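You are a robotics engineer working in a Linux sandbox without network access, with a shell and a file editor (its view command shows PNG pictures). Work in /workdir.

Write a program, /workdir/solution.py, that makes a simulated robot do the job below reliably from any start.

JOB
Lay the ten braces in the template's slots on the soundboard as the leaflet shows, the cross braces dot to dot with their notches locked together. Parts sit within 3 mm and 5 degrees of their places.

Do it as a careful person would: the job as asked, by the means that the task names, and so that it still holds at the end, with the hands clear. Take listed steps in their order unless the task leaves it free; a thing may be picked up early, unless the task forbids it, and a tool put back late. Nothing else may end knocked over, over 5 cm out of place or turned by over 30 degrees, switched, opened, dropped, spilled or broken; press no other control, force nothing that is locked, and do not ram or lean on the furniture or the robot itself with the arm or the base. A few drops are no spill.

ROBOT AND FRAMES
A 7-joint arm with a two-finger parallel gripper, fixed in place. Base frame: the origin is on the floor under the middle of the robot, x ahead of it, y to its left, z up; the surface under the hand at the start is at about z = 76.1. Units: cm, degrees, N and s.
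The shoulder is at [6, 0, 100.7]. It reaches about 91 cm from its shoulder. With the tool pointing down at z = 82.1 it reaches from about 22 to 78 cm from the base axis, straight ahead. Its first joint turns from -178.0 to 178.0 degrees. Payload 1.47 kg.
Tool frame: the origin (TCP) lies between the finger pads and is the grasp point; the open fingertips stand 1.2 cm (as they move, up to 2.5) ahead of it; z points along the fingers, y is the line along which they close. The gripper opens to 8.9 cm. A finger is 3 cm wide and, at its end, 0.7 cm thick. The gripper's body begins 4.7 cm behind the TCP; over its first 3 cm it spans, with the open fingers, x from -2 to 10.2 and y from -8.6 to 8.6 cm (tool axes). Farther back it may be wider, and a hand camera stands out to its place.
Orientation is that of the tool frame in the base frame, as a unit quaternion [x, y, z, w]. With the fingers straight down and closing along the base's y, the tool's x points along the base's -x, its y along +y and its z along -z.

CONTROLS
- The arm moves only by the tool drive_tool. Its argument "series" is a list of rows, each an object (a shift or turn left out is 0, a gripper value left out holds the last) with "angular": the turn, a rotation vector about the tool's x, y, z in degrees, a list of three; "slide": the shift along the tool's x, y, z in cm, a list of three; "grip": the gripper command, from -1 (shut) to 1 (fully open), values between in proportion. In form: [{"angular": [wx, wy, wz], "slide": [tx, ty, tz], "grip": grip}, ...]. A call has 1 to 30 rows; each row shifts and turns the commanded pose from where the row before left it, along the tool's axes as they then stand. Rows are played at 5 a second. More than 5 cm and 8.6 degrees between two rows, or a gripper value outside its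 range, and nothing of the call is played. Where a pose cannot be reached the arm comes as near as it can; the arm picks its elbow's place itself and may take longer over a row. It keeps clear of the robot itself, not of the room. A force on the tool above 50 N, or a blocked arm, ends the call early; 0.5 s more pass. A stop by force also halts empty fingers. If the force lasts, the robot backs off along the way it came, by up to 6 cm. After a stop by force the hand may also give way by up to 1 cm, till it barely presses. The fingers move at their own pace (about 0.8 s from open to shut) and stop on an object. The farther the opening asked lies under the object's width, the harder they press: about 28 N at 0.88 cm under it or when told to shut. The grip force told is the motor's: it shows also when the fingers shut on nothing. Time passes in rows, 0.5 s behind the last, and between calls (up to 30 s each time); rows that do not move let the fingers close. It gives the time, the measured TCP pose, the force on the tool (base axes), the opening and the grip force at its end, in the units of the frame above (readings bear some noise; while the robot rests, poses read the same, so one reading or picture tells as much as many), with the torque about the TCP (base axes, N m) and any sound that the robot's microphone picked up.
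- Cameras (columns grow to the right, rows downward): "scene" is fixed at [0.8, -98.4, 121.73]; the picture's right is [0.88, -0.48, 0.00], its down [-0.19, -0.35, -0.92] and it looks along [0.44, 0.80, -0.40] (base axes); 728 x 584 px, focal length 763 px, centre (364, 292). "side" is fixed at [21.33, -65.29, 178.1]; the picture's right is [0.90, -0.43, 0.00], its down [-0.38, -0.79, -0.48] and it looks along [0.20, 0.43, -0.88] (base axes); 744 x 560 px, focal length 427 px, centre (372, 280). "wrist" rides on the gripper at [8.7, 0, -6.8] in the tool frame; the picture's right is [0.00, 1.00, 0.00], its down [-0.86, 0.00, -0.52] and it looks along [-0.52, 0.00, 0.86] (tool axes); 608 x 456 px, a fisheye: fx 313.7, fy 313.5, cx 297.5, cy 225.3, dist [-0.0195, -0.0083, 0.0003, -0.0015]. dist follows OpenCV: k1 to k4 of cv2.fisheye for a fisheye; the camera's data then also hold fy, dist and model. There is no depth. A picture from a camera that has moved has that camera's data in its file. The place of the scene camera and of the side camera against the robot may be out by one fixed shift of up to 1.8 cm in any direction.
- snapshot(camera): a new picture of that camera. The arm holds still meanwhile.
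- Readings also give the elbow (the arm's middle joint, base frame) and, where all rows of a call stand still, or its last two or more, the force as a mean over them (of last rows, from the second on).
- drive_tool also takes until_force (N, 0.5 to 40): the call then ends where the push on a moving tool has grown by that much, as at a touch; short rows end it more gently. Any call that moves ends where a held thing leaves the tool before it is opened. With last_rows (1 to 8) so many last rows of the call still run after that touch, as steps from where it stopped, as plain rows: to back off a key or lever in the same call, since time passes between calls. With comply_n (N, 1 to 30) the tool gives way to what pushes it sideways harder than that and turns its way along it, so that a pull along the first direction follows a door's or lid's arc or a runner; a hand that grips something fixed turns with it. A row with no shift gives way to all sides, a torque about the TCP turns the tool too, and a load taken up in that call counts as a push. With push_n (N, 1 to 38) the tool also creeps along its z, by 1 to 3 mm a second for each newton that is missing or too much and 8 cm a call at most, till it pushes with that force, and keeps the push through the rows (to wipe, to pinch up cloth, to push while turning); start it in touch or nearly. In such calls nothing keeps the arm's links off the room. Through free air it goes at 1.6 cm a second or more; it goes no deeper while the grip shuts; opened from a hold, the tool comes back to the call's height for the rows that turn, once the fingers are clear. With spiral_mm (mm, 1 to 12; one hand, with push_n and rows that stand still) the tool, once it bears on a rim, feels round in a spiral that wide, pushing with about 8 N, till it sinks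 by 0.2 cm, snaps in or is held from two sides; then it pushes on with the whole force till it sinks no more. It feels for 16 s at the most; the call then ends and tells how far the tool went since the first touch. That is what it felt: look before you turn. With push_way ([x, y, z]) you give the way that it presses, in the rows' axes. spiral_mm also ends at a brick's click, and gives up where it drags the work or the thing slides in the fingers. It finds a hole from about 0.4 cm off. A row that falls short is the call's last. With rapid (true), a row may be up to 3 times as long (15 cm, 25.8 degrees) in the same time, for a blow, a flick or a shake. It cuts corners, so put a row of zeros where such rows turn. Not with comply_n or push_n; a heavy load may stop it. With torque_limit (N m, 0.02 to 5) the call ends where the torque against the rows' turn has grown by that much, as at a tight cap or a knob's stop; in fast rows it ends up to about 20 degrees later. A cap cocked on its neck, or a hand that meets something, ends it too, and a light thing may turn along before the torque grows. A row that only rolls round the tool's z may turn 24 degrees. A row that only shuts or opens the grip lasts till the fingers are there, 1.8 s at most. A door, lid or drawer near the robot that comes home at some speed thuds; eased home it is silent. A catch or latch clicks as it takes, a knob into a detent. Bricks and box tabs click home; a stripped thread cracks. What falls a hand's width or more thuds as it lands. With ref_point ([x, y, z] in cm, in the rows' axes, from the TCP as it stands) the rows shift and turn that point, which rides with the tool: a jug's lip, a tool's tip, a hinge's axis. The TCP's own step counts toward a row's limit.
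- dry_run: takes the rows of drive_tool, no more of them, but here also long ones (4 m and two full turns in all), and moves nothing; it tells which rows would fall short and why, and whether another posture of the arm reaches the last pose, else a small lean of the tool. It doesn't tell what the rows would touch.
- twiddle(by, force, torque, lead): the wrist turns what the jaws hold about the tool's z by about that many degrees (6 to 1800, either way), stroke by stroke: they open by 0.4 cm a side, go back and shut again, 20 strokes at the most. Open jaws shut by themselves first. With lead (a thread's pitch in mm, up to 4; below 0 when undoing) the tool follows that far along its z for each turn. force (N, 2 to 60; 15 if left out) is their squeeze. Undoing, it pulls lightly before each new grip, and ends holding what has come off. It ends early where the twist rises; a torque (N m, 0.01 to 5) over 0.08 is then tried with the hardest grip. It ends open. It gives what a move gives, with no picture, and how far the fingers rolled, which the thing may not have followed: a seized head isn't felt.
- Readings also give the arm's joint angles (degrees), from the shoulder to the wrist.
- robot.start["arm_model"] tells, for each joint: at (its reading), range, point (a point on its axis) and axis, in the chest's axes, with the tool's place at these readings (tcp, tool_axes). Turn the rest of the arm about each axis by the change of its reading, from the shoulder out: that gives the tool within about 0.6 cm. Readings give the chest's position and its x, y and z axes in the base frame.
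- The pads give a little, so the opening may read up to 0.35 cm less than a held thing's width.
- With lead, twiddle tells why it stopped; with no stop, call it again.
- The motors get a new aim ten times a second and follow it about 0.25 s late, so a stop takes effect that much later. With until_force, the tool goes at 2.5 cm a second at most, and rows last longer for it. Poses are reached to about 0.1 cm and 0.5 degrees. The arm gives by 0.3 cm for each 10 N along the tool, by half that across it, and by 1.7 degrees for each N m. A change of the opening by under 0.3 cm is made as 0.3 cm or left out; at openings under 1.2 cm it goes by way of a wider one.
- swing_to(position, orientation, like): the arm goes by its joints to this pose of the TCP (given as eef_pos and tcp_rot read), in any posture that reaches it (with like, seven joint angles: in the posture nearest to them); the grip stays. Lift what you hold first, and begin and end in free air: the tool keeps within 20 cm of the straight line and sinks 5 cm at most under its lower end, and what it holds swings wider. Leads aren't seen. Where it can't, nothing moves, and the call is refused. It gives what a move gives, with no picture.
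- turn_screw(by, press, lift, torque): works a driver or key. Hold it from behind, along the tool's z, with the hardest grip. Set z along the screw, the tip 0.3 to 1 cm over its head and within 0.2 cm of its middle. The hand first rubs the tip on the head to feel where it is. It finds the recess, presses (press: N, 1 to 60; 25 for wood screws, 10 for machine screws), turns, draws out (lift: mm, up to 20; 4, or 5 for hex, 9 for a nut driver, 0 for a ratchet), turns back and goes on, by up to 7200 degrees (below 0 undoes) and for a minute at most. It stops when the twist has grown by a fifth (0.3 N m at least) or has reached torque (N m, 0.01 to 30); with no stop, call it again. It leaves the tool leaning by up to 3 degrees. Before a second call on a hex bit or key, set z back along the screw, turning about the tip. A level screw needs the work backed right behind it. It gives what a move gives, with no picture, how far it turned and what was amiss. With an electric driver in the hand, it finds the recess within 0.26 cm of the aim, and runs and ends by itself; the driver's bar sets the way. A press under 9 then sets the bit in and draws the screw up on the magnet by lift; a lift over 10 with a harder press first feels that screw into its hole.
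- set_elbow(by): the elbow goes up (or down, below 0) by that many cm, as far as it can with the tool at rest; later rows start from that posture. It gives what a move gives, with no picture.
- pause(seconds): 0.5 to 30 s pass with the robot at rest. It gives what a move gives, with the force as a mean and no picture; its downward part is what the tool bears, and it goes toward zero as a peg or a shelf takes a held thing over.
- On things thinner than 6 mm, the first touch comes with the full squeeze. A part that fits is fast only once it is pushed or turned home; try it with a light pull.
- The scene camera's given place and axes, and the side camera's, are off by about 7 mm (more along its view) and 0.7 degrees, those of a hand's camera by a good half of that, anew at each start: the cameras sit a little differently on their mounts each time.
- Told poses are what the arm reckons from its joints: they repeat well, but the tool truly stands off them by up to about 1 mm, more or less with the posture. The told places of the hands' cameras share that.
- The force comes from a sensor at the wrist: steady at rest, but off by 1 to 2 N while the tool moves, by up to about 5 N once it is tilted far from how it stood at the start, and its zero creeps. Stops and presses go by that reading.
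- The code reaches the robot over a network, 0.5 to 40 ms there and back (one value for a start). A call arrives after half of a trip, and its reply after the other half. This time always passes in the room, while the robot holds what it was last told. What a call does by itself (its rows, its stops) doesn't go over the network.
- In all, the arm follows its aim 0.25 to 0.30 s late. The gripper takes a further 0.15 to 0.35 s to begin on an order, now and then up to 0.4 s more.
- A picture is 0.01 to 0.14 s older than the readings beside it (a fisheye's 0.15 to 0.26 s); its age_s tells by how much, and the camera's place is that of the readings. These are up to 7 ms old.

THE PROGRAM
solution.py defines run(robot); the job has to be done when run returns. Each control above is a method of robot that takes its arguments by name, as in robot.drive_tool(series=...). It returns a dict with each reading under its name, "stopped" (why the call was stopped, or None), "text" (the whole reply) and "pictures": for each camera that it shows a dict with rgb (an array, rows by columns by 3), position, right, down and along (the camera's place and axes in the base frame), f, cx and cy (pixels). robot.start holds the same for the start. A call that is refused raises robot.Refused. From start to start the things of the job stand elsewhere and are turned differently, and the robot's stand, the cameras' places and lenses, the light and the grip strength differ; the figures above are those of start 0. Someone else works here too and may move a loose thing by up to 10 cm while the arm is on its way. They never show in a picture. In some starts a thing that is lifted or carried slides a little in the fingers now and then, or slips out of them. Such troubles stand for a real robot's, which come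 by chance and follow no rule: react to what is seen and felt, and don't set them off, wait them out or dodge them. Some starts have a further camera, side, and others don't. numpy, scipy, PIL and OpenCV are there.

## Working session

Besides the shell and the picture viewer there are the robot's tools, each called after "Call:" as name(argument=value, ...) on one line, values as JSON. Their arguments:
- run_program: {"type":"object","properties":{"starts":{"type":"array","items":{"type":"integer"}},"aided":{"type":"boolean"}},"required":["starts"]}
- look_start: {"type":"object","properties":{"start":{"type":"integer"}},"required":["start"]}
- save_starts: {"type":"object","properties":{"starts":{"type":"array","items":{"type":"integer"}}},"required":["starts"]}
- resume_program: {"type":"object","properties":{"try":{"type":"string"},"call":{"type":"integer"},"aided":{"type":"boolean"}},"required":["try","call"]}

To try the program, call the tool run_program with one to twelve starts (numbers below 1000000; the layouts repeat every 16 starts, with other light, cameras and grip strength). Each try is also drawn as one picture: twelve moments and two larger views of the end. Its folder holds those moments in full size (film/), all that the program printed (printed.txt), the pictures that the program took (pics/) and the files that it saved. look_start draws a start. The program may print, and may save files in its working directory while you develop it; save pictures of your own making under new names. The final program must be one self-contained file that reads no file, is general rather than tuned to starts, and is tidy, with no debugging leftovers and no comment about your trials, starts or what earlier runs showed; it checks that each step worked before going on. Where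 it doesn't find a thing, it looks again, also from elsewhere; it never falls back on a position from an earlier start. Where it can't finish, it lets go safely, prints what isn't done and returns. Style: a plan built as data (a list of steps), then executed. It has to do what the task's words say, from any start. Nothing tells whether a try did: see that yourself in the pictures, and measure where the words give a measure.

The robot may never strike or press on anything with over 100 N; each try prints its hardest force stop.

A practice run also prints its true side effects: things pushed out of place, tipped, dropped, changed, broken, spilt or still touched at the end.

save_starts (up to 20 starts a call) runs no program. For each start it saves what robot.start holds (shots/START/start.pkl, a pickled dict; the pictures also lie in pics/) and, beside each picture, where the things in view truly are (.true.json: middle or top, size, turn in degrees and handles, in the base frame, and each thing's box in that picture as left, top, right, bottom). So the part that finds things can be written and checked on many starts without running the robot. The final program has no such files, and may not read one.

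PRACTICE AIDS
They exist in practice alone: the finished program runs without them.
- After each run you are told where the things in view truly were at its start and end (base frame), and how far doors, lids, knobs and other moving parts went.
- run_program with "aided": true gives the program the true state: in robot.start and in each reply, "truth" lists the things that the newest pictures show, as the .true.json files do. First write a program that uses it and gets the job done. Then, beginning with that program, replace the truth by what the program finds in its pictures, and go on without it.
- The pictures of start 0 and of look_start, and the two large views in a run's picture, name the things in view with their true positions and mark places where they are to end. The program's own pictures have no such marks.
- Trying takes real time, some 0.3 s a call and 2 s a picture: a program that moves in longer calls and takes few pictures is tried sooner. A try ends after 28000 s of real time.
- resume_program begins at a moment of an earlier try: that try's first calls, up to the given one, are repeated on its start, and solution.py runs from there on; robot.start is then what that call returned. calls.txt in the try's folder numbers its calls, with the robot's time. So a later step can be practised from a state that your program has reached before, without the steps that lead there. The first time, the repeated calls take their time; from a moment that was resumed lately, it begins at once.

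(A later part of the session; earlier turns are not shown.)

```bash
cd /workdir; for d in runs/039_start*; do echo $d; grep -E "RESULT|TROUBLE" $d/trace.txt | sed 's/  */ /g' | cut -c1-130; done
```

```text
runs/039_start48
[85|18] RESULT [0.09 0.06] 0.71 21 {'red': (58, [76.1, 77.7]), 'blu': (1, [76.6, 78.6])}
[106|18] RESULT [-0.05 0.12] 0.44 19 {'red': (56, [76.1, 77.7]), 'blu': (2, [76.1, 78.7])}
[122|18] RESULT [ 0.13 -0.1 ] 0.28 14 {'red': (56, [76.1, 77.7]), 'blu': (2, [76.2, 78.7])}
[130|18] RESULT [-0.13 0.02] -0.02 6 {'red': (86, [76.5, 77.4]), 'blu': (1, [76.1, 78.4])}
[138|18] RESULT [-0.08 0.08] 0.03 6 {'red': (56, [76.1, 77.7]), 'blu': (1, [76.4, 78.5])}
[147|18] RESULT [ 0.05 -0.16] 0.1 7 {'red': (73, [76.3, 77.5]), 'blu': (1, [76.5, 78.5])}
[191|26] TROUBLE Trouble('the arm was stopped on its way: stopped in row 4: the force on the tool passed its limit at 59 N (the re
[234|33] TROUBLE Trouble('it slipped out of the fingers') 
[355|55] RESULT [0.09 0.06] 0.03 2 {'red': (0, [76.1, 77.7]), 'blu': (1, [76.1, 77.7])}
[358|55] RESULT [-0.05 0.12] 0.12 1 {'red': (0, [76.1, 77.7]), 'blu': (1, [76.1, 77.9])}
[381|55] RESULT [ 0.13 -0.1 ] 0.89 21 {'red': (2, [76.1, 77.7]), 'blu': (2, [76.5, 79.0])}
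[395|55] RESULT [-0.13 0.02] 0.05 12 {'red': (0, [76.1, 77.7]), 'blu': (0, [76.1, 77.7])}
[420|55] RESULT [-0.08 0.08] 0.47 23 {'red': (60, [76.1, 77.6]), 'blu': (2, [76.1, 78.7])}
[443|55] RESULT [ 0.05 -0.16] 1.16 21 {'red': (90, [76.5, 77.3]), 'blu': (2, [76.7, 79.4])}
[495|58] RESULT [0.09 0.06] 1.15 21 {'red': (90, [76.5, 77.3]), 'blu': (3, [76.6, 79.5])}
[519|58] RESULT [-0.05 0.12] 0.29 22 {'red': (81, [76.4, 77.4]), 'blu': (1, [76.1, 78.4])}
[529|58] RESULT [ 0.13 -0.1 ] 0.29 8 {'red': (80, [76.4, 77.5]), 'blu': (1, [76.3, 78.3])}
[552|58] RESULT [-0.13 0.02] 1.03 21 {'red': (90, [76.5, 77.3]), 'blu': (1, [77.0, 79.1])}
[570|58] RESULT [-0.08 0.08] 0.16 16 {'red': (81, [76.4, 77.4]), 'blu': (1, [76.1, 78.4])}
[593|58] RESULT [ 0.05 -0.16] 1.01 21 {'red': (90, [76.5, 77.3]), 'blu': (1, [77.0, 79.2])}
[617|58] TROUBLE Trouble('it did not go into its slot') 
[751|83] RESULT [0.09 0.06] -0.02 3 {'red': (0, [76.1, 77.7]), 'blu': (0, [76.1, 77.7])}
[757|83] RESULT [-0.05 0.12] 0.04 4 {'red': (0, [76.1, 77.7]), 'blu': (0, [76.1, 77.8])}
[780|83] RESULT [ 0.13 -0.1 ] 1.34 21 {'red': (70, [76.5, 77.8]), 'blu': (2, [77.0, 79.5])}
[803|83] RESULT [-0.13 0.02] 0.72 21 {'red': (59, [76.2, 77.7]), 'blu': (1, [76.6, 78.7])}
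[826|83] RESULT [-0.08 0.08] 0.61 21 {'red': (58, [76.1, 77.7]), 'blu': (1, [76.4, 78.6])}
[849|83] RESULT [ 0.05 -0.16] 0.74 21 {'red': (57, [76.1, 77.7]), 'blu': (1, [76.5, 78.8])}
[1012|113] RESULT [0.09 0.06] 0.02 3 {'red': (0, [76.1, 77.7]), 'blu': (0, [76.1, 77.7])}
[1029|113] RESULT [-0.05 0.12] 0.35 15 {'red': (40, [76.0, 77.8]), 'blu': (1, [76.2, 78.4])}
[1052|113] RESULT [ 0.13 -0.1 ] 1.03 21 {'red': (41, [76.0, 77.8]), 'blu': (1, [77.0, 79.0])}
[1062|113] RESULT [-0.13 0.02] 0.2 8 {'red': (40, [76.0, 77.8]), 'blu': (2, [76.1, 78.5])}
[1069|113] RESULT [-0.08 0.08] 0.21 5 {'red': (40, [76.0, 77.8]), 'blu': (2, [76.1, 78.6])}
[1092|113] RESULT [ 0.05 -0.16] 0.04 21 {'red': (40, [76.0, 77.8]), 'blu': (1, [76.1, 78.5])}
[1156|123] TROUBLE Trouble('it slipped out of the fingers') 
[1177|126] TROUBLE Trouble('it slipped out of the fingers') 
[1293|144] RESULT [0.09 0.06] 0.01 10 {'red': (0, [76.1, 77.7]), 'blu': (0, [76.1, 77.7])}
[1296|144] RESULT [-0.05 0.12] -0.01 1 {'red': (0, [76.1, 77.7]), 'blu': (0, [76.1, 77.7])}
[1319|144] RESULT [ 0.13 -0.1 ] 0.77 21 {'red': (0, [76.1, 77.8]), 'blu': (1, [76.7, 78.6])}
[1322|144] RESULT [-0.13 0.02] 0.01 1 {'red': (0, [76.1, 77.7]), 'blu': (0, [76.1, 77.7])}
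[1325|144] RESULT [-0.08 0.08] 0.01 1 {'red': (0, [76.1, 77.7]), 'blu': (0, [76.1, 77.7])}
[1336|144] RESULT [ 0.05 -0.16] -0.03 9 {'red': (0, [76.1, 77.7]), 'blu': (0, [76.1, 77.7])}
runs/039_start51
[73|19] RESULT [-0.03 -0.09] -0.02 3 {'red': (0, [76.1, 77.7]), 'blu': (0, [76.1, 77.7])}
[76|19] RESULT [-0.09 -0.13] -0.02 1 {'red': (0, [76.1, 77.7]), 'blu': (0, [76.1, 77.7])}
[93|19] RESULT [0.1 0.12] 0.44 15 {'red': (40, [76.0, 77.8]), 'blu': (0, [76.6, 78.2])}
[104|19] RESULT [ 0.13 -0.06] 0.38 9 {'red': (41, [76.0, 77.8]), 'blu': (1, [76.5, 78.3])}
[117|19] RESULT [-0.02 -0.1 ] 0.29 11 {'red': (40, [76.0, 77.8]), 'blu': (2, [76.1, 78.6])}
[140|19] RESULT [-0.02 -0.14] 1.26 21 {'red': (40, [76.0, 77.8]), 'blu': (2, [77.0, 79.6])}
[217|30] TROUBLE Trouble('it slipped out of the fingers') 
[237|33] TROUBLE Trouble('it slipped out of the fingers') 
[257|36] TROUBLE Trouble('it slipped out of the fingers') 
[277|39] TROUBLE Trouble('it slipped out of the fingers') 
[297|42] TROUBLE Trouble('it slipped out of the fingers') 
[317|45] TROUBLE Trouble('it slipped out of the fingers') 
[337|48] TROUBLE Trouble('it slipped out of the fingers') 
[357|51] TROUBLE Trouble('it slipped out of the fingers') 
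[357|51] TROUBLE Trouble('the red-dotted cross brace could not be laid') 
runs/039_start54
[76|19] RESULT [-0.13 0.06] 0.12 6 {'red': (0, [76.1, 77.7]), 'blu': (0, [76.1, 77.8])}
[99|19] RESULT [0.12 0.01] 0.76 21 {'red': (41, [76.0, 77.8]), 'blu': (1, [76.6, 78.5])}
[122|19] RESULT [-0.04 -0.09] 0.75 21 {'red': (41, [76.0, 77.8]), 'blu': (1, [76.7, 78.4])}
[145|19] RESULT [ 0.03 -0.13] 0.75 21 {'red': (40, [76.0, 77.8]), 'blu': (1, [76.7, 78.4])}
[168|19] RESULT [0.05 0.07] 0.67 21 {'red': (59, [76.1, 77.6]), 'blu': (0, [76.6, 78.4])}
[191|19] RESULT [ 0.13 -0.05] 0.61 21 {'red': (60, [76.1, 77.6]), 'blu': (0, [76.6, 78.3])}
[384|49] RESULT [-0.13 0.06] 0.11 8 {'red': (0, [76.1, 77.7]), 'blu': (0, [76.1, 77.8])}
[407|49] RESULT [0.12 0.01] 0.82 21 {'red': (41, [76.0, 77.8]), 'blu': (1, [76.6, 78.7])}
[430|49] RESULT [-0.04 -0.09] 0.73 21 {'red': (41, [76.0, 77.8]), 'blu': (2, [76.5, 78.6])}
[453|49] RESULT [ 0.03 -0.13] 0.87 21 {'red': (40, [76.0, 77.8]), 'blu': (2, [76.7, 78.7])}
[476|49] RESULT [0.05 0.07] 0.69 21 {'red': (42, [76.0, 77.7]), 'blu': (1, [76.5, 78.4])}
[499|49] RESULT [ 0.13 -0.05] 0.69 21 {'red': (63, [76.2, 77.6]), 'blu': (0, [76.6, 78.4])}
[694|78] RESULT [-0.13 0.06] 0.13 8 {'red': (0, [76.1, 77.7]), 'blu': (0, [76.1, 77.8])}
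[702|78] RESULT [0.12 0.01] 0.06 6 {'red': (0, [76.1, 77.7]), 'blu': (0, [76.1, 77.7])}
[707|78] RESULT [-0.04 -0.09] 0.07 3 {'red': (0, [76.1, 77.7]), 'blu': (0, [76.1, 77.8])}
[716|78] RESULT [ 0.03 -0.13] 0.39 7 {'red': (40, [76.0, 77.8]), 'blu': (2, [76.2, 78.5])}
[728|78] RESULT [0.05 0.07] 0.28 10 {'red': (41, [76.0, 77.8]), 'blu': (2, [76.1, 78.6])}
[736|78] RESULT [ 0.13 -0.05] 0.24 6 {'red': (41, [76.0, 77.8]), 'blu': (2, [76.1, 78.6])}
[806|89] TROUBLE Trouble('it slipped out of the fingers') 
[829|93] TROUBLE Trouble('it slipped out of the fingers') 
[852|97] TROUBLE Trouble('it slipped out of the fingers') 
[875|101] TROUBLE Trouble('it slipped out of the fingers') 
[898|105] TROUBLE Trouble('it slipped out of the fingers') 
[921|109] TROUBLE Trouble('it slipped out of the fingers') 
[921|109] TROUBLE Trouble('the red-dotted cross brace could not be laid') 
runs/039_start56
[99|22] RESULT [0.1 0.02] 0.93 21 {'red': (0, [76.1, 77.7]), 'blu': (3, [76.1, 79.0])}
[122|22] RESULT [-0.09 0.03] 0.67 21 {'red': (41, [76.0, 77.8]), 'blu': (2, [76.1, 78.6])}
[145|22] RESULT [-0.07 0.06] 0.68 21 {'red': (41, [76.0, 77.8]), 'blu': (2, [76.1, 78.5])}
[168|22] RESULT [-0.13 -0.04] 0.92 21 {'red': (41, [76.0, 77.8]), 'blu': (2, [76.3, 78.7])}
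[191|22] RESULT [ 0.09 -0.07] 0.92 21 {'red': (41, [76.0, 77.8]), 'blu': (2, [76.4, 78.8])}
[214|22] RESULT [ 0.14 -0.05] 1.02 21 {'red': (41, [76.0, 77.8]), 'blu': (1, [76.5, 78.8])}
[277|31] TROUBLE Trouble('it slipped out of the fingers') 
[323|36] TROUBLE Trouble('it slipped out of the fingers') 
[344|39] TROUBLE Trouble('it slipped out of the fingers') 
[365|42] TROUBLE Trouble('it slipped out of the fingers') 
[386|45] TROUBLE Trouble('it slipped out of the fingers') 
[407|48] TROUBLE Trouble('it slipped out of the fingers') 
[428|51] TROUBLE Trouble('it slipped out of the fingers') 
[449|54] TROUBLE Trouble('it slipped out of the fingers') 
[449|54] TROUBLE Trouble('the red-dotted cross brace could not be laid') 
```

```bash
cd /workdir; ls; ls dev dev/parts; wc -l dev/parts/*; cat dev/build.sh
```

```text
__pycache__
dev
pics
runs
shots
solution.py
start0
dev:
aslant.py
ba.pkl
ba.py
ba2.py
ba3.pkl
ba3.py
bias.py
bias2.py
boards.pkl
build.sh
downs.py
drops.py
dump_seated.py
ed.py
final_state.py
flips.sh
g.py
harness.py
ident.py
lib.py
parts
parts_027
rep.sh
replay.py
tr.sh
truths.py
ups.py
x_common.py
x_drop.py
x_flip.py
x_notch.py
x_push.py
x_stand.py
x_tip.py
x_wide.py
zcheck.py

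dev/parts:
a_base.py
b_view.py
c_room.py
d_arm.py
e_job.py
  179 dev/parts/a_base.py
  272 dev/parts/b_view.py
  369 dev/parts/c_room.py
  160 dev/parts/d_arm.py
  800 dev/parts/e_job.py
 1780 total
#!/bin/bash
cd /workdir
if [ "$1" = final ]; then cat dev/parts/*.py | grep -v '# DEV$' > solution.py; else cat dev/parts/*.py $1 dev/harness.py > solution.py; fi
python3 -m py_compile solution.py && wc -l solution.py
```

```bash
cd /workdir; cat dev/parts/e_job.py
```

```text
# ---------------------------------------------------------------- the job

CARRY_HEIGHT = 2.4
TOUCH = 3.0
SLOPE, TIPPING_ROLL = 21.5, 38
END_ALLOWANCE, OVERLAP = 0.06, 0.3
ON_FLOOR, IN_SLOT, OVER_NOTCH, IN_NOTCH = 0.12, 0.36, 0.54, 0.9
NOTCH_HOPS = 0.1 * np.array([(0, 0), (0, -1), (0, 1), (-1, 0), (1, 0), (-1, -1), (1, -1), (1, 1), (-1, 1), (0, 0)])
TILTS = (0, 6, -6, 12, -12, 18, -18, 23, -23)


@dataclass
class Grasp:
    """A way to take a brace: the tool's pose, the fingers' opening and how the brace then sits in the hand.

    good tells that it can then be laid or, if it lies on its side, be stood up. For a lying one the
    fingers go down till they touch, and back by rebound.
    """
    tool: np.ndarray
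    gap: float
    in_hand: np.ndarray
    good: bool
    cost: float
    rebound: float = 0.0


def lean_for(kind):
    """How far the hand is rolled to take a lying brace aslant: the higher finger must still overlap it."""
    return min(np.degrees(np.arcsin((kind.width - OVERLAP) / (kind.height + 1.04))), 14)


def grasp_at(shape, brace, along, turn, pitch, roll, lean=None):
    """The grasp at that place along the brace; lean is the roll that it takes to stand up a lying one."""
    pitching, rolling = np.abs(np.sin(np.radians([pitch, roll])))
    high = shape.upright and abs(pitch) < 7
    tip = (0.75 if high else 0.3 if shape.upright else 0.12) + FINGER_HALF_WIDTH * pitching
    hand = tool_down(turn, pitch) @ rigid((0, 0, -FINGER_TIP))
    tool = brace @ rigid((along, 0, tip + (shape.width / 2 + (not high)) * rolling), (roll, 0, 0)) @ hand
    in_hand = inverse(rigid((along, 0, tip + (not high) * rolling)) @ hand)
    if not shape.upright:
        good = roll == lean and abs(along) < 0.8 and pitch == 0
        cost = 0.5 * abs(along) + 0.2 * abs(pitch) + (0 if good else 3 + 0.5 * abs(roll))
        if good:
            rebound = shape.height - OVERLAP - (shape.width + 1.04) * rolling
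            return Grasp(tool, shape.width + 0.5, in_hand, True, cost, rebound)
        return Grasp(tool, shape.width + 1.1, in_hand, False, cost, 0.12)
    mark = apply(inverse(CAMERA_IN_TOOL) @ in_hand, (DOT_AT if shape.dot else shape.length / 2, 0, 0.5))
    good = high and turn == 0 and -mark[1] / mark[2] < 0.76 and abs(along) < 3.1
    if shape is BLUE:
        good &= along < NOTCH_AT - 2.6
    best_along = 1.2 if shape in (WIDE, LONG_TONE) else 0
    cost = 4 * (not good) + 0.3 * abs(along - best_along) + 0.1 * abs(pitch) + 0.08 * abs(roll)
    return Grasp(tool, shape.width + 1.1, in_hand, good, cost)


def sits_well(kind, error):
    """Whether a brace that was sighted this far from its seat stands upright and level in it."""
    one_end_up = abs(np.radians(error[4])) * kind.length
    return np.all(np.abs(error[:4]) < (0.35, 0.3, 0.55, 5)) and one_end_up < 0.3


def backed_off(tool, by):
    return nudged(tool, (0, 0, -by, 0, 0, 0))


class Job:
    def __init__(self, robot):
        self.robot, self.arm = robot, Arm(robot)
        self.mount_error = np.zeros(6)
        self.board = self.room = None
        self.sightings = []
        self.seated = {}
        self.held = self.in_hand = self.marks = None
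        self.lost_at, self.missed_at, self.tolerance = None, [], 1

    # ------------------------------------------------------------ moving

    def clearance(self, joints, gap):
        """The least room between the arm, with what it holds, and the walls or the leaflet."""
        if self.room is None:
            return np.inf
        centres, radii = self.arm.spheres(joints, gap)
        room = np.min(self.room.room_around(centres) - radii)
        if self.held:
            room = min(room, self.room.room_around(self.held_points(self.arm.forward(joints)[0])).min())
        return room

    def held_points(self, tool):
        return apply(tool @ self.in_hand, spine(self.held.length, 9))

    def headroom(self, joints):
        """How high the fingers, and what they hold, are over the tallest brace on the board."""
        tool = self.arm.forward(joints)[0]
        lowest = apply(tool, [(0, 0, FINGER_TIP)])
        if self.held:
            lowest = np.r_[lowest, self.held_points(tool)]
        return lowest[:, 2].min() - (USUAL_TOP if self.board is None else self.board[2, 3]) - 1.2

    def least_margin(self, stops):
        """How near the arm comes to anything on its way through these postures, if that is under 2 cm."""
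        return min(min(self.clearance(joints, self.arm.gap), 2.5 * self.headroom(joints), 2.0)
                   for first, second in zip(stops, stops[1:])
                   for joints in np.linspace(first, second, 3 + int(np.abs(second - first).max() / 5)))

    def route(self, goal):
        """Postures that lead to the goal clear of the room."""
        start = self.arm.joints

        def routes():
            yield [goal]
            middle = self.arm.forward((start + goal) / 2)[0]
            for by in (2, 5):
                yield [self.arm.posture(raised(middle, by)), goal]
            height = max(self.arm.forward(joints)[0][2, 3] for joints in (start, goal))
            free = self.arm.bearing(self.board[:, 3]) if self.board is not None else start[0]
            for radius, by in product((44, 34), (2, 10)):
                folded = self.arm.posture(level(*(self.arm.base + (radius, 0)), height + by, 0) @ DOWN)
                if folded is None:
                    continue
                first, last, *turning = (np.r_[bearing, folded[1:6], roll] for bearing, roll in (
                    (start[0], start[6]), (goal[0], goal[6]), (free, start[6]), (free, goal[6])))
                yield from ([(first + last) / 2, goal], [first, goal], [last, goal], [first, last, goal],
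                            [turning[0], turning[1], goal], [first, *turning, last, goal])

        wanted = min(self.least_margin([joints, joints]) for joints in (start, goal)) - 0.3
        best = (-np.inf, None)
        for route in routes():
            if all(joints is not None for joints in route):
                best = max(best, (self.least_margin([start, *route]), route), key=lambda pair: pair[0])
                if best[0] >= wanted:
                    break
        if best[0] < min(wanted, 0):
            raise Trouble("there is no free way for the arm")
        return best[1]

    def check(self, stopped, since):
        """Passes on why a move was stopped, unless the brace has slipped out since the tool was at that pose."""
        if self.held and self.arm.gap < 0.35:
            back = since[:3, 3] - self.arm.pose[:3, 3]
            self.held, self.lost_at = None, self.arm.pose[:3, 3] + unit(back) * min(8, np.linalg.norm(back))
            raise Trouble("it slipped out of the fingers")
        return stopped

    def move(self, *poses, **how):
        since = self.arm.pose
        return self.check(self.arm.move(*poses, **how), since)

    def swing(self, joints):
        since = self.arm.pose
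        stopped = self.check(self.arm.swing(joints), since)
        if stopped:
            raise Trouble(f"the arm was stopped on its way: {stopped}")

    def carry(self, joints):
        """Goes the way of a swing, but gently."""
        stops = np.linspace(self.arm.joints, joints, 2 + int(np.abs(joints - self.arm.joints).max() / 6))
        stopped = self.move(*(self.arm.forward(stop)[0] for stop in stops[1:]), step=2.4)
        if stopped == FELL_SHORT:
            trace("fell short", self.arm.joints, joints)  # DEV
            self.swing(joints)
        elif stopped:
            raise Trouble(f"the arm was stopped on its way: {stopped}")

    def settle(self):
        self.check(self.arm.note(self.robot.pause(seconds=0.5)), self.arm.pose)

    def rise(self, height=CARRY_HEIGHT):
        """Lifts the hand, and what it holds, to at least this height over the template."""
        missing = height - 1.2 - self.headroom(self.arm.joints)
        if missing > 0.3:
            up = raised(self.arm.aim, missing)
            self.move(up if self.arm.posture(up) is not None else backed_off(self.arm.aim, missing))

    def travel(self, pose):
        goal = self.arm.posture(pose)
        if goal is None:
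            raise Trouble("it is out of reach")
        self.rise()
        for joints in self.route(goal):
            (self.carry if self.held else self.swing)(joints)
        self.settle()

    # ------------------------------------------------------------ looking

    def look(self):
        return View(self.robot.snapshot(camera="wrist")["pictures"]["wrist"], self.arm.gap, self.mount_error)

    def look_at(self, point, distance):
        """A view of the point from a pose that is reachable and clear of the room, or None."""
        bearing, options = self.arm.bearing(point), []
        for turn, pitch, roll in product((0, 45, -45, 90, -90), (30, 15, 45, 60, 0), (0, 20, -20)):
            tool = tool_down(bearing + turn, pitch, roll)
            tool[:3, 3] = point - apply(tool @ CAMERA_IN_TOOL, (0, 0, distance))
            options.append((abs(turn) / 6 + abs(pitch - 30) + abs(roll), len(options), tool))
        for _, _, tool in sorted(options):
            joints = self.arm.posture(tool)
            if joints is not None and self.clearance(joints, FULL_GAP) > 3 and self.headroom(joints) > 3:
                self.travel(tool)
                self.arm.open_wide()
                return self.look()
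        return None

    def views_over(self, board):
        """Views of the whole board from several sides, one after another."""
        bearing = self.arm.bearing(board[:, 3])
        for turn, pitch, height, inward in ((0, 28, 24, -1), (0, 0, 20, -4), (100, 12, 21, 2), (-100, 12, 21, 2)):
            self.travel(rigid((*(board[:2, 3] - inward * direction(bearing)), USUAL_TOP + height))
                        @ tool_down(bearing + turn, pitch))
            yield self.look()

    def find_board(self):
        """Finds the board, and from several sides of it how the wrist camera sits on the hand."""
        pictures = self.robot.start["pictures"]
        views = [View(pictures["wrist"], self.arm.gap)]
        fixed = [View(picture) for name, picture in pictures.items() if name != "wrist"]
        self.arm.open_wide()

        def guesses():
            yield rough_board(views[:1])
            yield rough_board(views[:1] + fixed)
            for turn in (0, -40, 40, -80, 80):
                bearing = wrapped(self.arm.bearing(views[0].tool[:, 3]) + turn)
                place = self.arm.base + 32 * direction(bearing)
                self.travel(rigid((*place, USUAL_TOP + 32)) @ tool_down(bearing, 30))
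                yield rough_board([self.look()])

        for guess in guesses():
            over, share = [], 0
            for view in [] if guess is None else self.views_over(guess):
                guess = guess if over else rough_board([view])
                if guess is None:
                    break
                over.append(view)
                guess, self.mount_error, share = fit_board(over, guess, self.mount_error)
                trace("board", guess[:3, 3], heading(guess), self.mount_error, share)  # DEV
            if share > 0.55:
                self.board = guess
                for view in views + over:
                    view.pose = nudged(view.told, self.mount_error)
                return views + over
            self.mount_error = np.zeros(6)
        raise Trouble("the template was not found")

    def survey(self, views):
        """Maps the table round the board and notes the braces on it."""
        for x, y in ((0, -16), (36, -6), (-36, -6)):
            self.room = map_room(views, self.board)
            for share in (1, 0.8, 0.6, 0.4):
                view = self.look_at(apply(self.board, (share * x, share * y, -BOARD_HEIGHT)), 42)
                if view:
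                    views.append(view)
                    break
        self.room = map_room(views, self.board)
        trace("room", self.room.table[:3, 3], heading(self.room.table), self.room.half_size, self.room.open_side, self.room.leaflet is not None and (self.room.leaflet[:3, 3], heading(self.room.leaflet)))  # DEV
        for view in views:
            self.note_braces(view)

    def note_braces(self, view):
        """Brings the list of loose braces up to date with what the view shows."""
        seated = self.braces_on_board(self.board)
        fresh, kept = sight_braces(view, self.board, self.room, seated), []
        for old in self.sightings:
            same = [new for new in fresh if new.overlaps(old, 2.5 if new.on_board or old.on_board else 1.3)]
            if not same:
                over_table, over_board, _ = backdrops(view, old.line(9, 0.8), self.board, self.room, seated)
                if np.mean(over_table | over_board) < 0.8:
                    kept.append(old)
            elif all(new.quality < old.quality and (new.cut or np.abs(offset(old.pose, new.pose)[:2]).max() < 1)
                     for new in same):
                fresh = [new for new in fresh if new not in same]
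                kept.append(old)
            else:
                for new in same:
                    new.tries, new.looked_at = max(new.tries, old.tries), new.looked_at or old.looked_at
                    if abs(new.length - old.length) < 1.5:
                        new.kind, new.placed = old.kind, old.placed
        self.sightings = kept + fresh
        trace("sightings", len(kept), " ".join(f"({s.pose[0, 3]:.1f},{s.pose[1, 3]:.1f},{heading(s.pose):.0f} L{s.length:.1f}{s.dot[:1]}{'c' * s.cut}{'B' * s.on_board})" for s in fresh))  # DEV

    def scan(self, point, distance):
        view = self.look_at(np.r_[point[:2], self.room.table[2, 3]], distance)
        if view:
            self.note_braces(view)

    def inspect(self, sighting):
        sighting.looked_at, sighting.quality = True, 0
        self.scan(sighting.pose[:, 3], 32)

    def candidates(self, kind):
        """The sightings that may be a brace of this kind, the first choice first."""
        here = self.arm.pose[:3, 3]
        return sorted((seen for seen in self.sightings if seen.misfit(kind) < self.tolerance and seen.tries < 4),
                      key=lambda seen: (seen.tries // 2, not seen.on_board,
                                        max(seen.misfit(kind), 0.5) + 0.002 * seen.distance(here)))

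    def search(self, kind):
        """Looks over the table and the board till a promising brace of this kind is known."""
        near = self.arm.pose[:3, 3] if self.lost_at is None else self.lost_at
        if self.lost_at is not None:
            self.scan(self.lost_at, 36)
            self.lost_at = None
        x, y = (np.linspace(12 - half, half - 12, 1 + int(half / 13)) for half in self.room.half_size)
        places = sorted((apply(self.room.table, (*place, 0)) for place in product(x, y)),
                        key=lambda place: np.linalg.norm(place - near))
        places = [place for place in places if np.linalg.norm(place[:2] - self.arm.base) < 88]
< truncated lines 306-512 >
..."""
        if kind is WIDE:
            self.set_down(kind, -top_side * TIPPING_ROLL, play=0.15)
            return
        way = self.way_to_roll(-top_side * np.array([0, 30, 60, 85, 90 + SLOPE]))
        self.travel(self.arm.forward(way[0])[0])
        for joints in way[1:]:
            self.carry(joints)
        self.settle()
        trace("up", self.arm.gap, np.degrees(np.arcsin(self.arm.pose[2, :3])), self.arm.joints)  # DEV
        self.look()  # DEV
        for rows in (1, 2, 2):
            self.arm.loosen(np.hypot(kind.width, kind.height) + 0.35, rows)
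            if self.arm.gap < kind.width + 0.15:
                self.in_hand = self.in_hand @ rigid((0, 0, kind.width))
                break
        trace("turned", rows, self.arm.gap)  # DEV
        self.look()  # DEV
        for joints in way[-2::-1]:
            self.carry(joints)

    def easy_to_take(self, kind, brace, even_lying):
        ways = [(kind, None)] + [(kind.on_its_side(), way * lean_for(kind)) for way in (1, -1) if even_lying]
        grasps = (self.plan_grasp(shape, brace, lean=lean, tilts=(0,)) for shape, lean in ways)
        return all(grasp and grasp.cost < 1.5 for grasp in grasps)

    def free_place(self, kind, roll, height):
        """A near place on the table for the held brace, roomy if that can be, and the tool's pose there."""
        here = self.arm.pose @ self.in_hand
        body = spine(kind.length, 3 + int(kind.length))
        knuckle = np.outer((0, 0.5, 1), (0, 5.2 * np.sign(roll), -4.6))
        rolling = rigid((0, 0, FINGER_TIP), (roll, 0, 0)) @ rigid((0, 0, -FINGER_TIP))
        span = np.arange(-60, 61, 3)
        places = sorted(product(span, span, (0, 30, -30, 60, -60, 90, -90, 135, -135)),
                        key=lambda place: np.hypot(*place[:2]) + abs(place[2]) / 6)
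        for margin, (x, y, turn) in product((3.5, 2.2), places):
            brace = level(here[0, 3] + x, here[1, 3] + y, self.room.table[2, 3], heading(here) + turn)
            tool = brace @ inverse(self.in_hand) @ rolling
            points = np.r_[apply(brace, body), apply(tool, knuckle)]
            if (not 30 < np.linalg.norm(brace[:2, 3] - self.arm.base) < 68
                    or self.room.edge_distances(points).min() < 4 or self.room.room_around(points).min() < 4
                    or beyond_outline(apply(inverse(self.board), points)).min() < BASE_RIM + margin - 0.5
                    or any(other.distance(points).min() < margin for other in self.sightings)):
                continue
            postures = [self.arm.posture(raised(tool, by)) for by in (0, height)]
            if (all(joints is not None and self.clearance(joints, 2) > 1.5 for joints in postures)
                    and self.easy_to_take(kind, brace, even_lying=roll or not self.held.upright)):
                return brace, tool
        raise Trouble("there is no free place on the table")

    def set_down(self, kind, roll=0, play=0.6):
        """Puts the held brace, rolled by so much, on a free place of the table where it is easy to take."""
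        height = BOARD_HEIGHT + CARRY_HEIGHT + 1 + abs(roll) / 20
        brace, tool = self.free_place(kind, roll, height)
        trace("set down", brace[:3, 3], heading(brace))  # DEV
        self.travel(raised(tool, height))
        touch = TOUCH + abs(roll) / 12
        if not self.move(raised(tool, 2), step=0.5, force=touch):
            self.move(raised(tool, -1), step=0.15, force=touch)
        trace("set", offset(tool, self.arm.pose))  # DEV
        self.sightings.append(Sighting(brace, kind.length, quality=0, placed=True))
        self.let_go(play)

    def fetch(self, kind):
        """Ends with a brace of this kind in the hand, held so that it can be laid.

        One that stands on a free place and still does not show its shape is upside down, and is toppled.
        """
        for _ in range(10):
            self.search(kind)
            if not self.candidates(kind):
                break
            sighting = self.candidates(kind)[0]
            sighting.tries += 1
            if sighting.on_board or sighting.tries > 2:
                self.take_fallen(kind, sighting)
            elif self.take(kind, sighting):
                for other in self.sightings:
                    other.tries = 0
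                self.missed_at, self.tolerance = [], 1
                return
            if self.held:
                upside_down = sighting.placed and sighting.tries > 2 and self.arm.gap < kind.width + 0.15
                self.set_down(kind, TIPPING_ROLL if upside_down else 0)
            elif sighting.kind in (None, kind):
                self.inspect(sighting)
        for sighting in self.sightings:
            sighting.tries, sighting.kind = 0, None
        self.tolerance = min(self.tolerance + 1, 4)
        raise Trouble("it was not found, or could not be taken")

    def empty_hand(self, kind):
        """Puts down what the hand holds: on a free place, or else gently right where it is."""
        if self.held:
            self.tried(f"Putting down the {kind.name}", self.set_down, kind)
        if self.held:
            self.arm.move(raised(self.arm.aim, self.room.table[2, 3] - self.arm.aim[2, 3]), step=0.4, force=TOUCH)
            self.lost_at = self.arm.pose[:3, 3]
            self.let_go()

    # ------------------------------------------------------------ laying a brace

    def braces_on_board(self, board):
        return [(step.kind, board @ pose) for step, pose in self.seated.items()]

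    def board_as_seen(self, views, others=()):
        """The board's pose as the last of these views, all taken close together, has it."""
        def track(index, view):
            braces = self.braces_on_board(self.board) + list(others)
            if self.held:
                braces.append((self.held, view.tool @ self.in_hand))

            def place(values):
                slack = values[6 + 6 * index:12 + 6 * index] if view is not views[-1] else np.zeros(6)
                return view.pose @ inverse(nudged(view.pose, slack)) @ nudged(self.board, values)
            return view, visible_template(view, self.board, braces), place

        spread = [0.12] * 3 + [0.15] * 3 + ([0.015] * 3 + [0.04] * 3) * (len(views) - 1)
        values, _ = fit_edges([track(index, view) for index, view in enumerate(views)], spread, (5, 3, 2, 1.5))
        trace("board seen", values[:6], len(_), round(np.mean(_ < 1), 2))  # DEV
        return nudged(self.board, values)

    def seat_of(self, step):
        """Where the brace is to end, in the board's frame; the blue one goes by the red one's notch."""
        seat = slot_pose(step)
        if step.kind is BLUE:
            notch = apply(inverse(seat) @ self.seated[PLAN[0]], (NOTCH_AT, 0, 0))
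            seat = seat @ rigid((np.clip(notch[0] - NOTCH_AT, -0.05, 0.05), np.clip(notch[1] / 2, -0.03, 0.03), 0))
        return seat

    def choose_seat(self, step):
        """The seat with the hand turned the easier way, and an offset beside it from which to look."""
        options = []
        asides = [(-5, 0)] if step.kind is FINGER else [(0, 2.2), (0, -2.2)]
        for turn, aside in product([0] if step.kind.dot else [0, 180], asides):
            seat = self.seat_of(step) @ level(0, 0, 0, turn)
            beside = rigid((*aside, SLOT_DEPTH + CARRY_HEIGHT))
            postures = [self.arm.posture(self.board @ pose @ inverse(self.in_hand)) for pose in (seat, seat @ beside)]
            if all(joints is not None for joints in postures):
                room = min(self.clearance(joints, 2) for joints in postures)
                options.append((max(0, 2 - room) + abs(postures[0][6]) / 180, len(options), seat, beside))
        if not options:
            raise Trouble("its slot is out of reach")
        return min(options)[2:]

    def line_up(self, seat, hover, first_view):
        """Brings the held brace to just over its seat by sight; gives the board's pose as seen from there."""
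        for corrections_left in (3, 2, 1, 0):
            view = self.look()
            if not self.still_in_place(view):
                raise Trouble("it has slid in the fingers")
            board = self.board_as_seen([first_view, view])
            error = offset(board @ seat, view.tool @ self.in_hand)
            trace("hover error", error)  # DEV
            at_ends = abs(error[1]) + abs(np.radians(error[5])) * self.held.length / 2
            if abs(error[0]) < 0.06 and at_ends < 0.07 or not corrections_left:
                return board
            wanted = raised(board @ seat, hover) @ inverse(self.in_hand)
            self.move(wanted @ inverse(view.tool) @ self.arm.aim, step=0.5, force=5)

    def put_in(self, seat, board, hover):
        """Lowers the lined-up brace till it bears, and feels for the slot; gives how high over its seat it ends.

        A brace that has sunk in the fingers is in truth lower than that. Rubbing on the red brace
        could tip it over, so the blue one seeks the notch in small hops.
        """
        def height():
            return offset(self.board @ seat, self.arm.pose @ self.in_hand)[2]

        def aside():
            return offset(board @ seat, self.arm.pose @ self.in_hand)[:2]

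        def shifted(*by):
            return rigid((board @ seat)[:3, :3] @ by) @ self.arm.aim

        def lower():
            self.move(raised(self.arm.aim, -height() - 0.3), step=0.1, force=TOUCH)

        lower()
        trace("DOWN", self.held.name, 0, offset(self.board @ seat, self.arm.pose @ self.in_hand), self.arm.reading["ft_force"])  # DEV
        hops, highest = (NOTCH_HOPS, OVER_NOTCH) if self.held is BLUE else ([], hover - 0.1)
        for hop in hops:
            if height() < highest:
                break
            self.move(shifted(0, 0, 0.3), shifted(*(hop - aside()), 0.3))
            lower()
            trace("hop", hop, aside(), round(height(), 2))  # DEV
        for size in (2, 3, 3):
            before, since = height(), self.arm.pose
            if not ON_FLOOR <= before < highest:
                break
            self.check(self.arm.feel_for_opening(size), since)
            trace("spiral", offset(self.board @ seat, self.arm.pose @ self.in_hand), self.arm.reading["ft_force"])  # DEV
            if size > 2 and before - 0.08 < height() < IN_SLOT:
                break
        if height() < IN_SLOT and abs(aside()[0]) > 0.07:
            self.move(shifted(-aside()[0], 0, 0), force=5)
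            trace("centred", aside(), round(height(), 2), self.arm.reading["ft_force"])  # DEV
        return height()

    def lay(self, step):
        """Puts the held brace into its slot; tells whether it was felt to reach the slot's floor."""
        kind = step.kind
        seat, beside = self.choose_seat(step)
        hover, deep_enough = (kind.height / 2 + 1.1, IN_NOTCH) if kind is BLUE else (SLOT_DEPTH + 0.4, IN_SLOT)
        self.travel(self.board @ seat @ beside @ inverse(self.in_hand))
        first_view = self.look()
        board = self.board_as_seen([first_view])
        self.move(raised(board @ seat, SLOT_DEPTH + CARRY_HEIGHT) @ inverse(self.in_hand))
        for _ in range(2):
            self.move(raised(board @ seat, hover) @ inverse(self.in_hand), step=0.5, force=5)
            board = self.line_up(seat, hover, first_view)
            height = self.put_in(seat, board, hover)
            if height < deep_enough:
                break
            self.move(raised(self.arm.aim, hover + 0.3), step=0.5)
        else:
            self.lost_at = (board @ seat)[:3, 3]
            raise Trouble("it did not go into its slot")
        self.let_go()
        self.move(backed_off(self.arm.aim, 3.2))
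        view = self.look()
        board = self.board_as_seen([view], [(kind, board @ seat)])
        pose, shares = fit_brace(view, kind, board @ seat, (0.3, 0.1, 0.01, 15, FIXED, 1), (12, 7, 4, 2, 2))
        trace("seated", offset(board @ seat, pose), shares)  # DEV
        if shares["side"] < 0.6 or not sits_well(kind, offset(board @ seat, pose)):
            self.lost_at = pose[:3, 3]
            raise Trouble("it did not stay upright in its slot")
        self.seated[step] = inverse(board) @ pose
        return height < ON_FLOOR

    # ------------------------------------------------------------ the whole

    def verify(self):
        """Looks at the board from several sides and forgets each brace that does not sit well in its slot."""
        self.rise()
        self.arm.open_wide()
        views = list(self.views_over(self.board))
        boards = [self.board_as_seen([view]) for view in views]
        for step in list(self.seated):
            def track(view, seat):
                return view, brace_edges(view, step.kind, seat), lambda values: nudged(seat, values)

            tracks = [track(view, board @ slot_pose(step)) for view, board in zip(views, boards)]
            change, miss = fit_edges(tracks, (0.3, 0.1, 0.3, 15, 3, 1), (6, 3, 2))
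            trace("verify", step.kind.name, change, len(miss), round(np.mean(miss < 1.5), 2))  # DEV
            if np.mean(miss < 1.5) < 0.7 or not sits_well(step.kind, change):
                print(f"The {step.kind.name} does not sit well in its slot.")
                self.lost_at = (self.board @ self.seated.pop(step))[:3, 3]

    def steps_left(self):
        return [step for step in PLAN if step not in self.seated]

    def tried(self, what, action, *arguments):
        """What the action gives, or None, with a message, if it does not work out."""
        try:
            return action(*arguments)
        except (Trouble, self.robot.Refused, ValueError, cv2.error) as trouble:
            print(f"{what}: {trouble}.")
            trace("TROUBLE", repr(trouble), "" if isinstance(trouble, Trouble) else _tb.format_exc())  # DEV
            return None

    def carry_out(self, step):
        """Fetches and lays the step's brace; tells whether that went beyond doubt."""
        trace("=====", step.kind.name, self.arm.reading["time_s"])  # DEV
        self.fetch(step.kind)
        return self.lay(step)

    def work(self):
        """Always takes up the first step that is not done, and checks the board after any doubt and at the end."""
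        self.survey(self.find_board())
        tries = Counter()
        while self.steps_left():
            step = self.steps_left()[0]
            tries[step] += 1
            if tries[step] > 9:
                raise Trouble(f"the {step.kind.name} could not be laid")
            sure = self.tried(f"The {step.kind.name}", self.carry_out, step)
            self.empty_hand(step.kind)
            if self.seated and not (sure and self.steps_left()):
                self.tried("Checking the board", self.verify)


def run(robot):
    job = Job(robot)
    job.tried("Stopping", job.work)
    job.tried("Drawing the hand clear", job.rise, 10)
    missing = [step.kind.name for step in job.steps_left()]
    print("Not laid: " + ", ".join(missing) + "." if missing else "All ten braces sit in their slots.")
```

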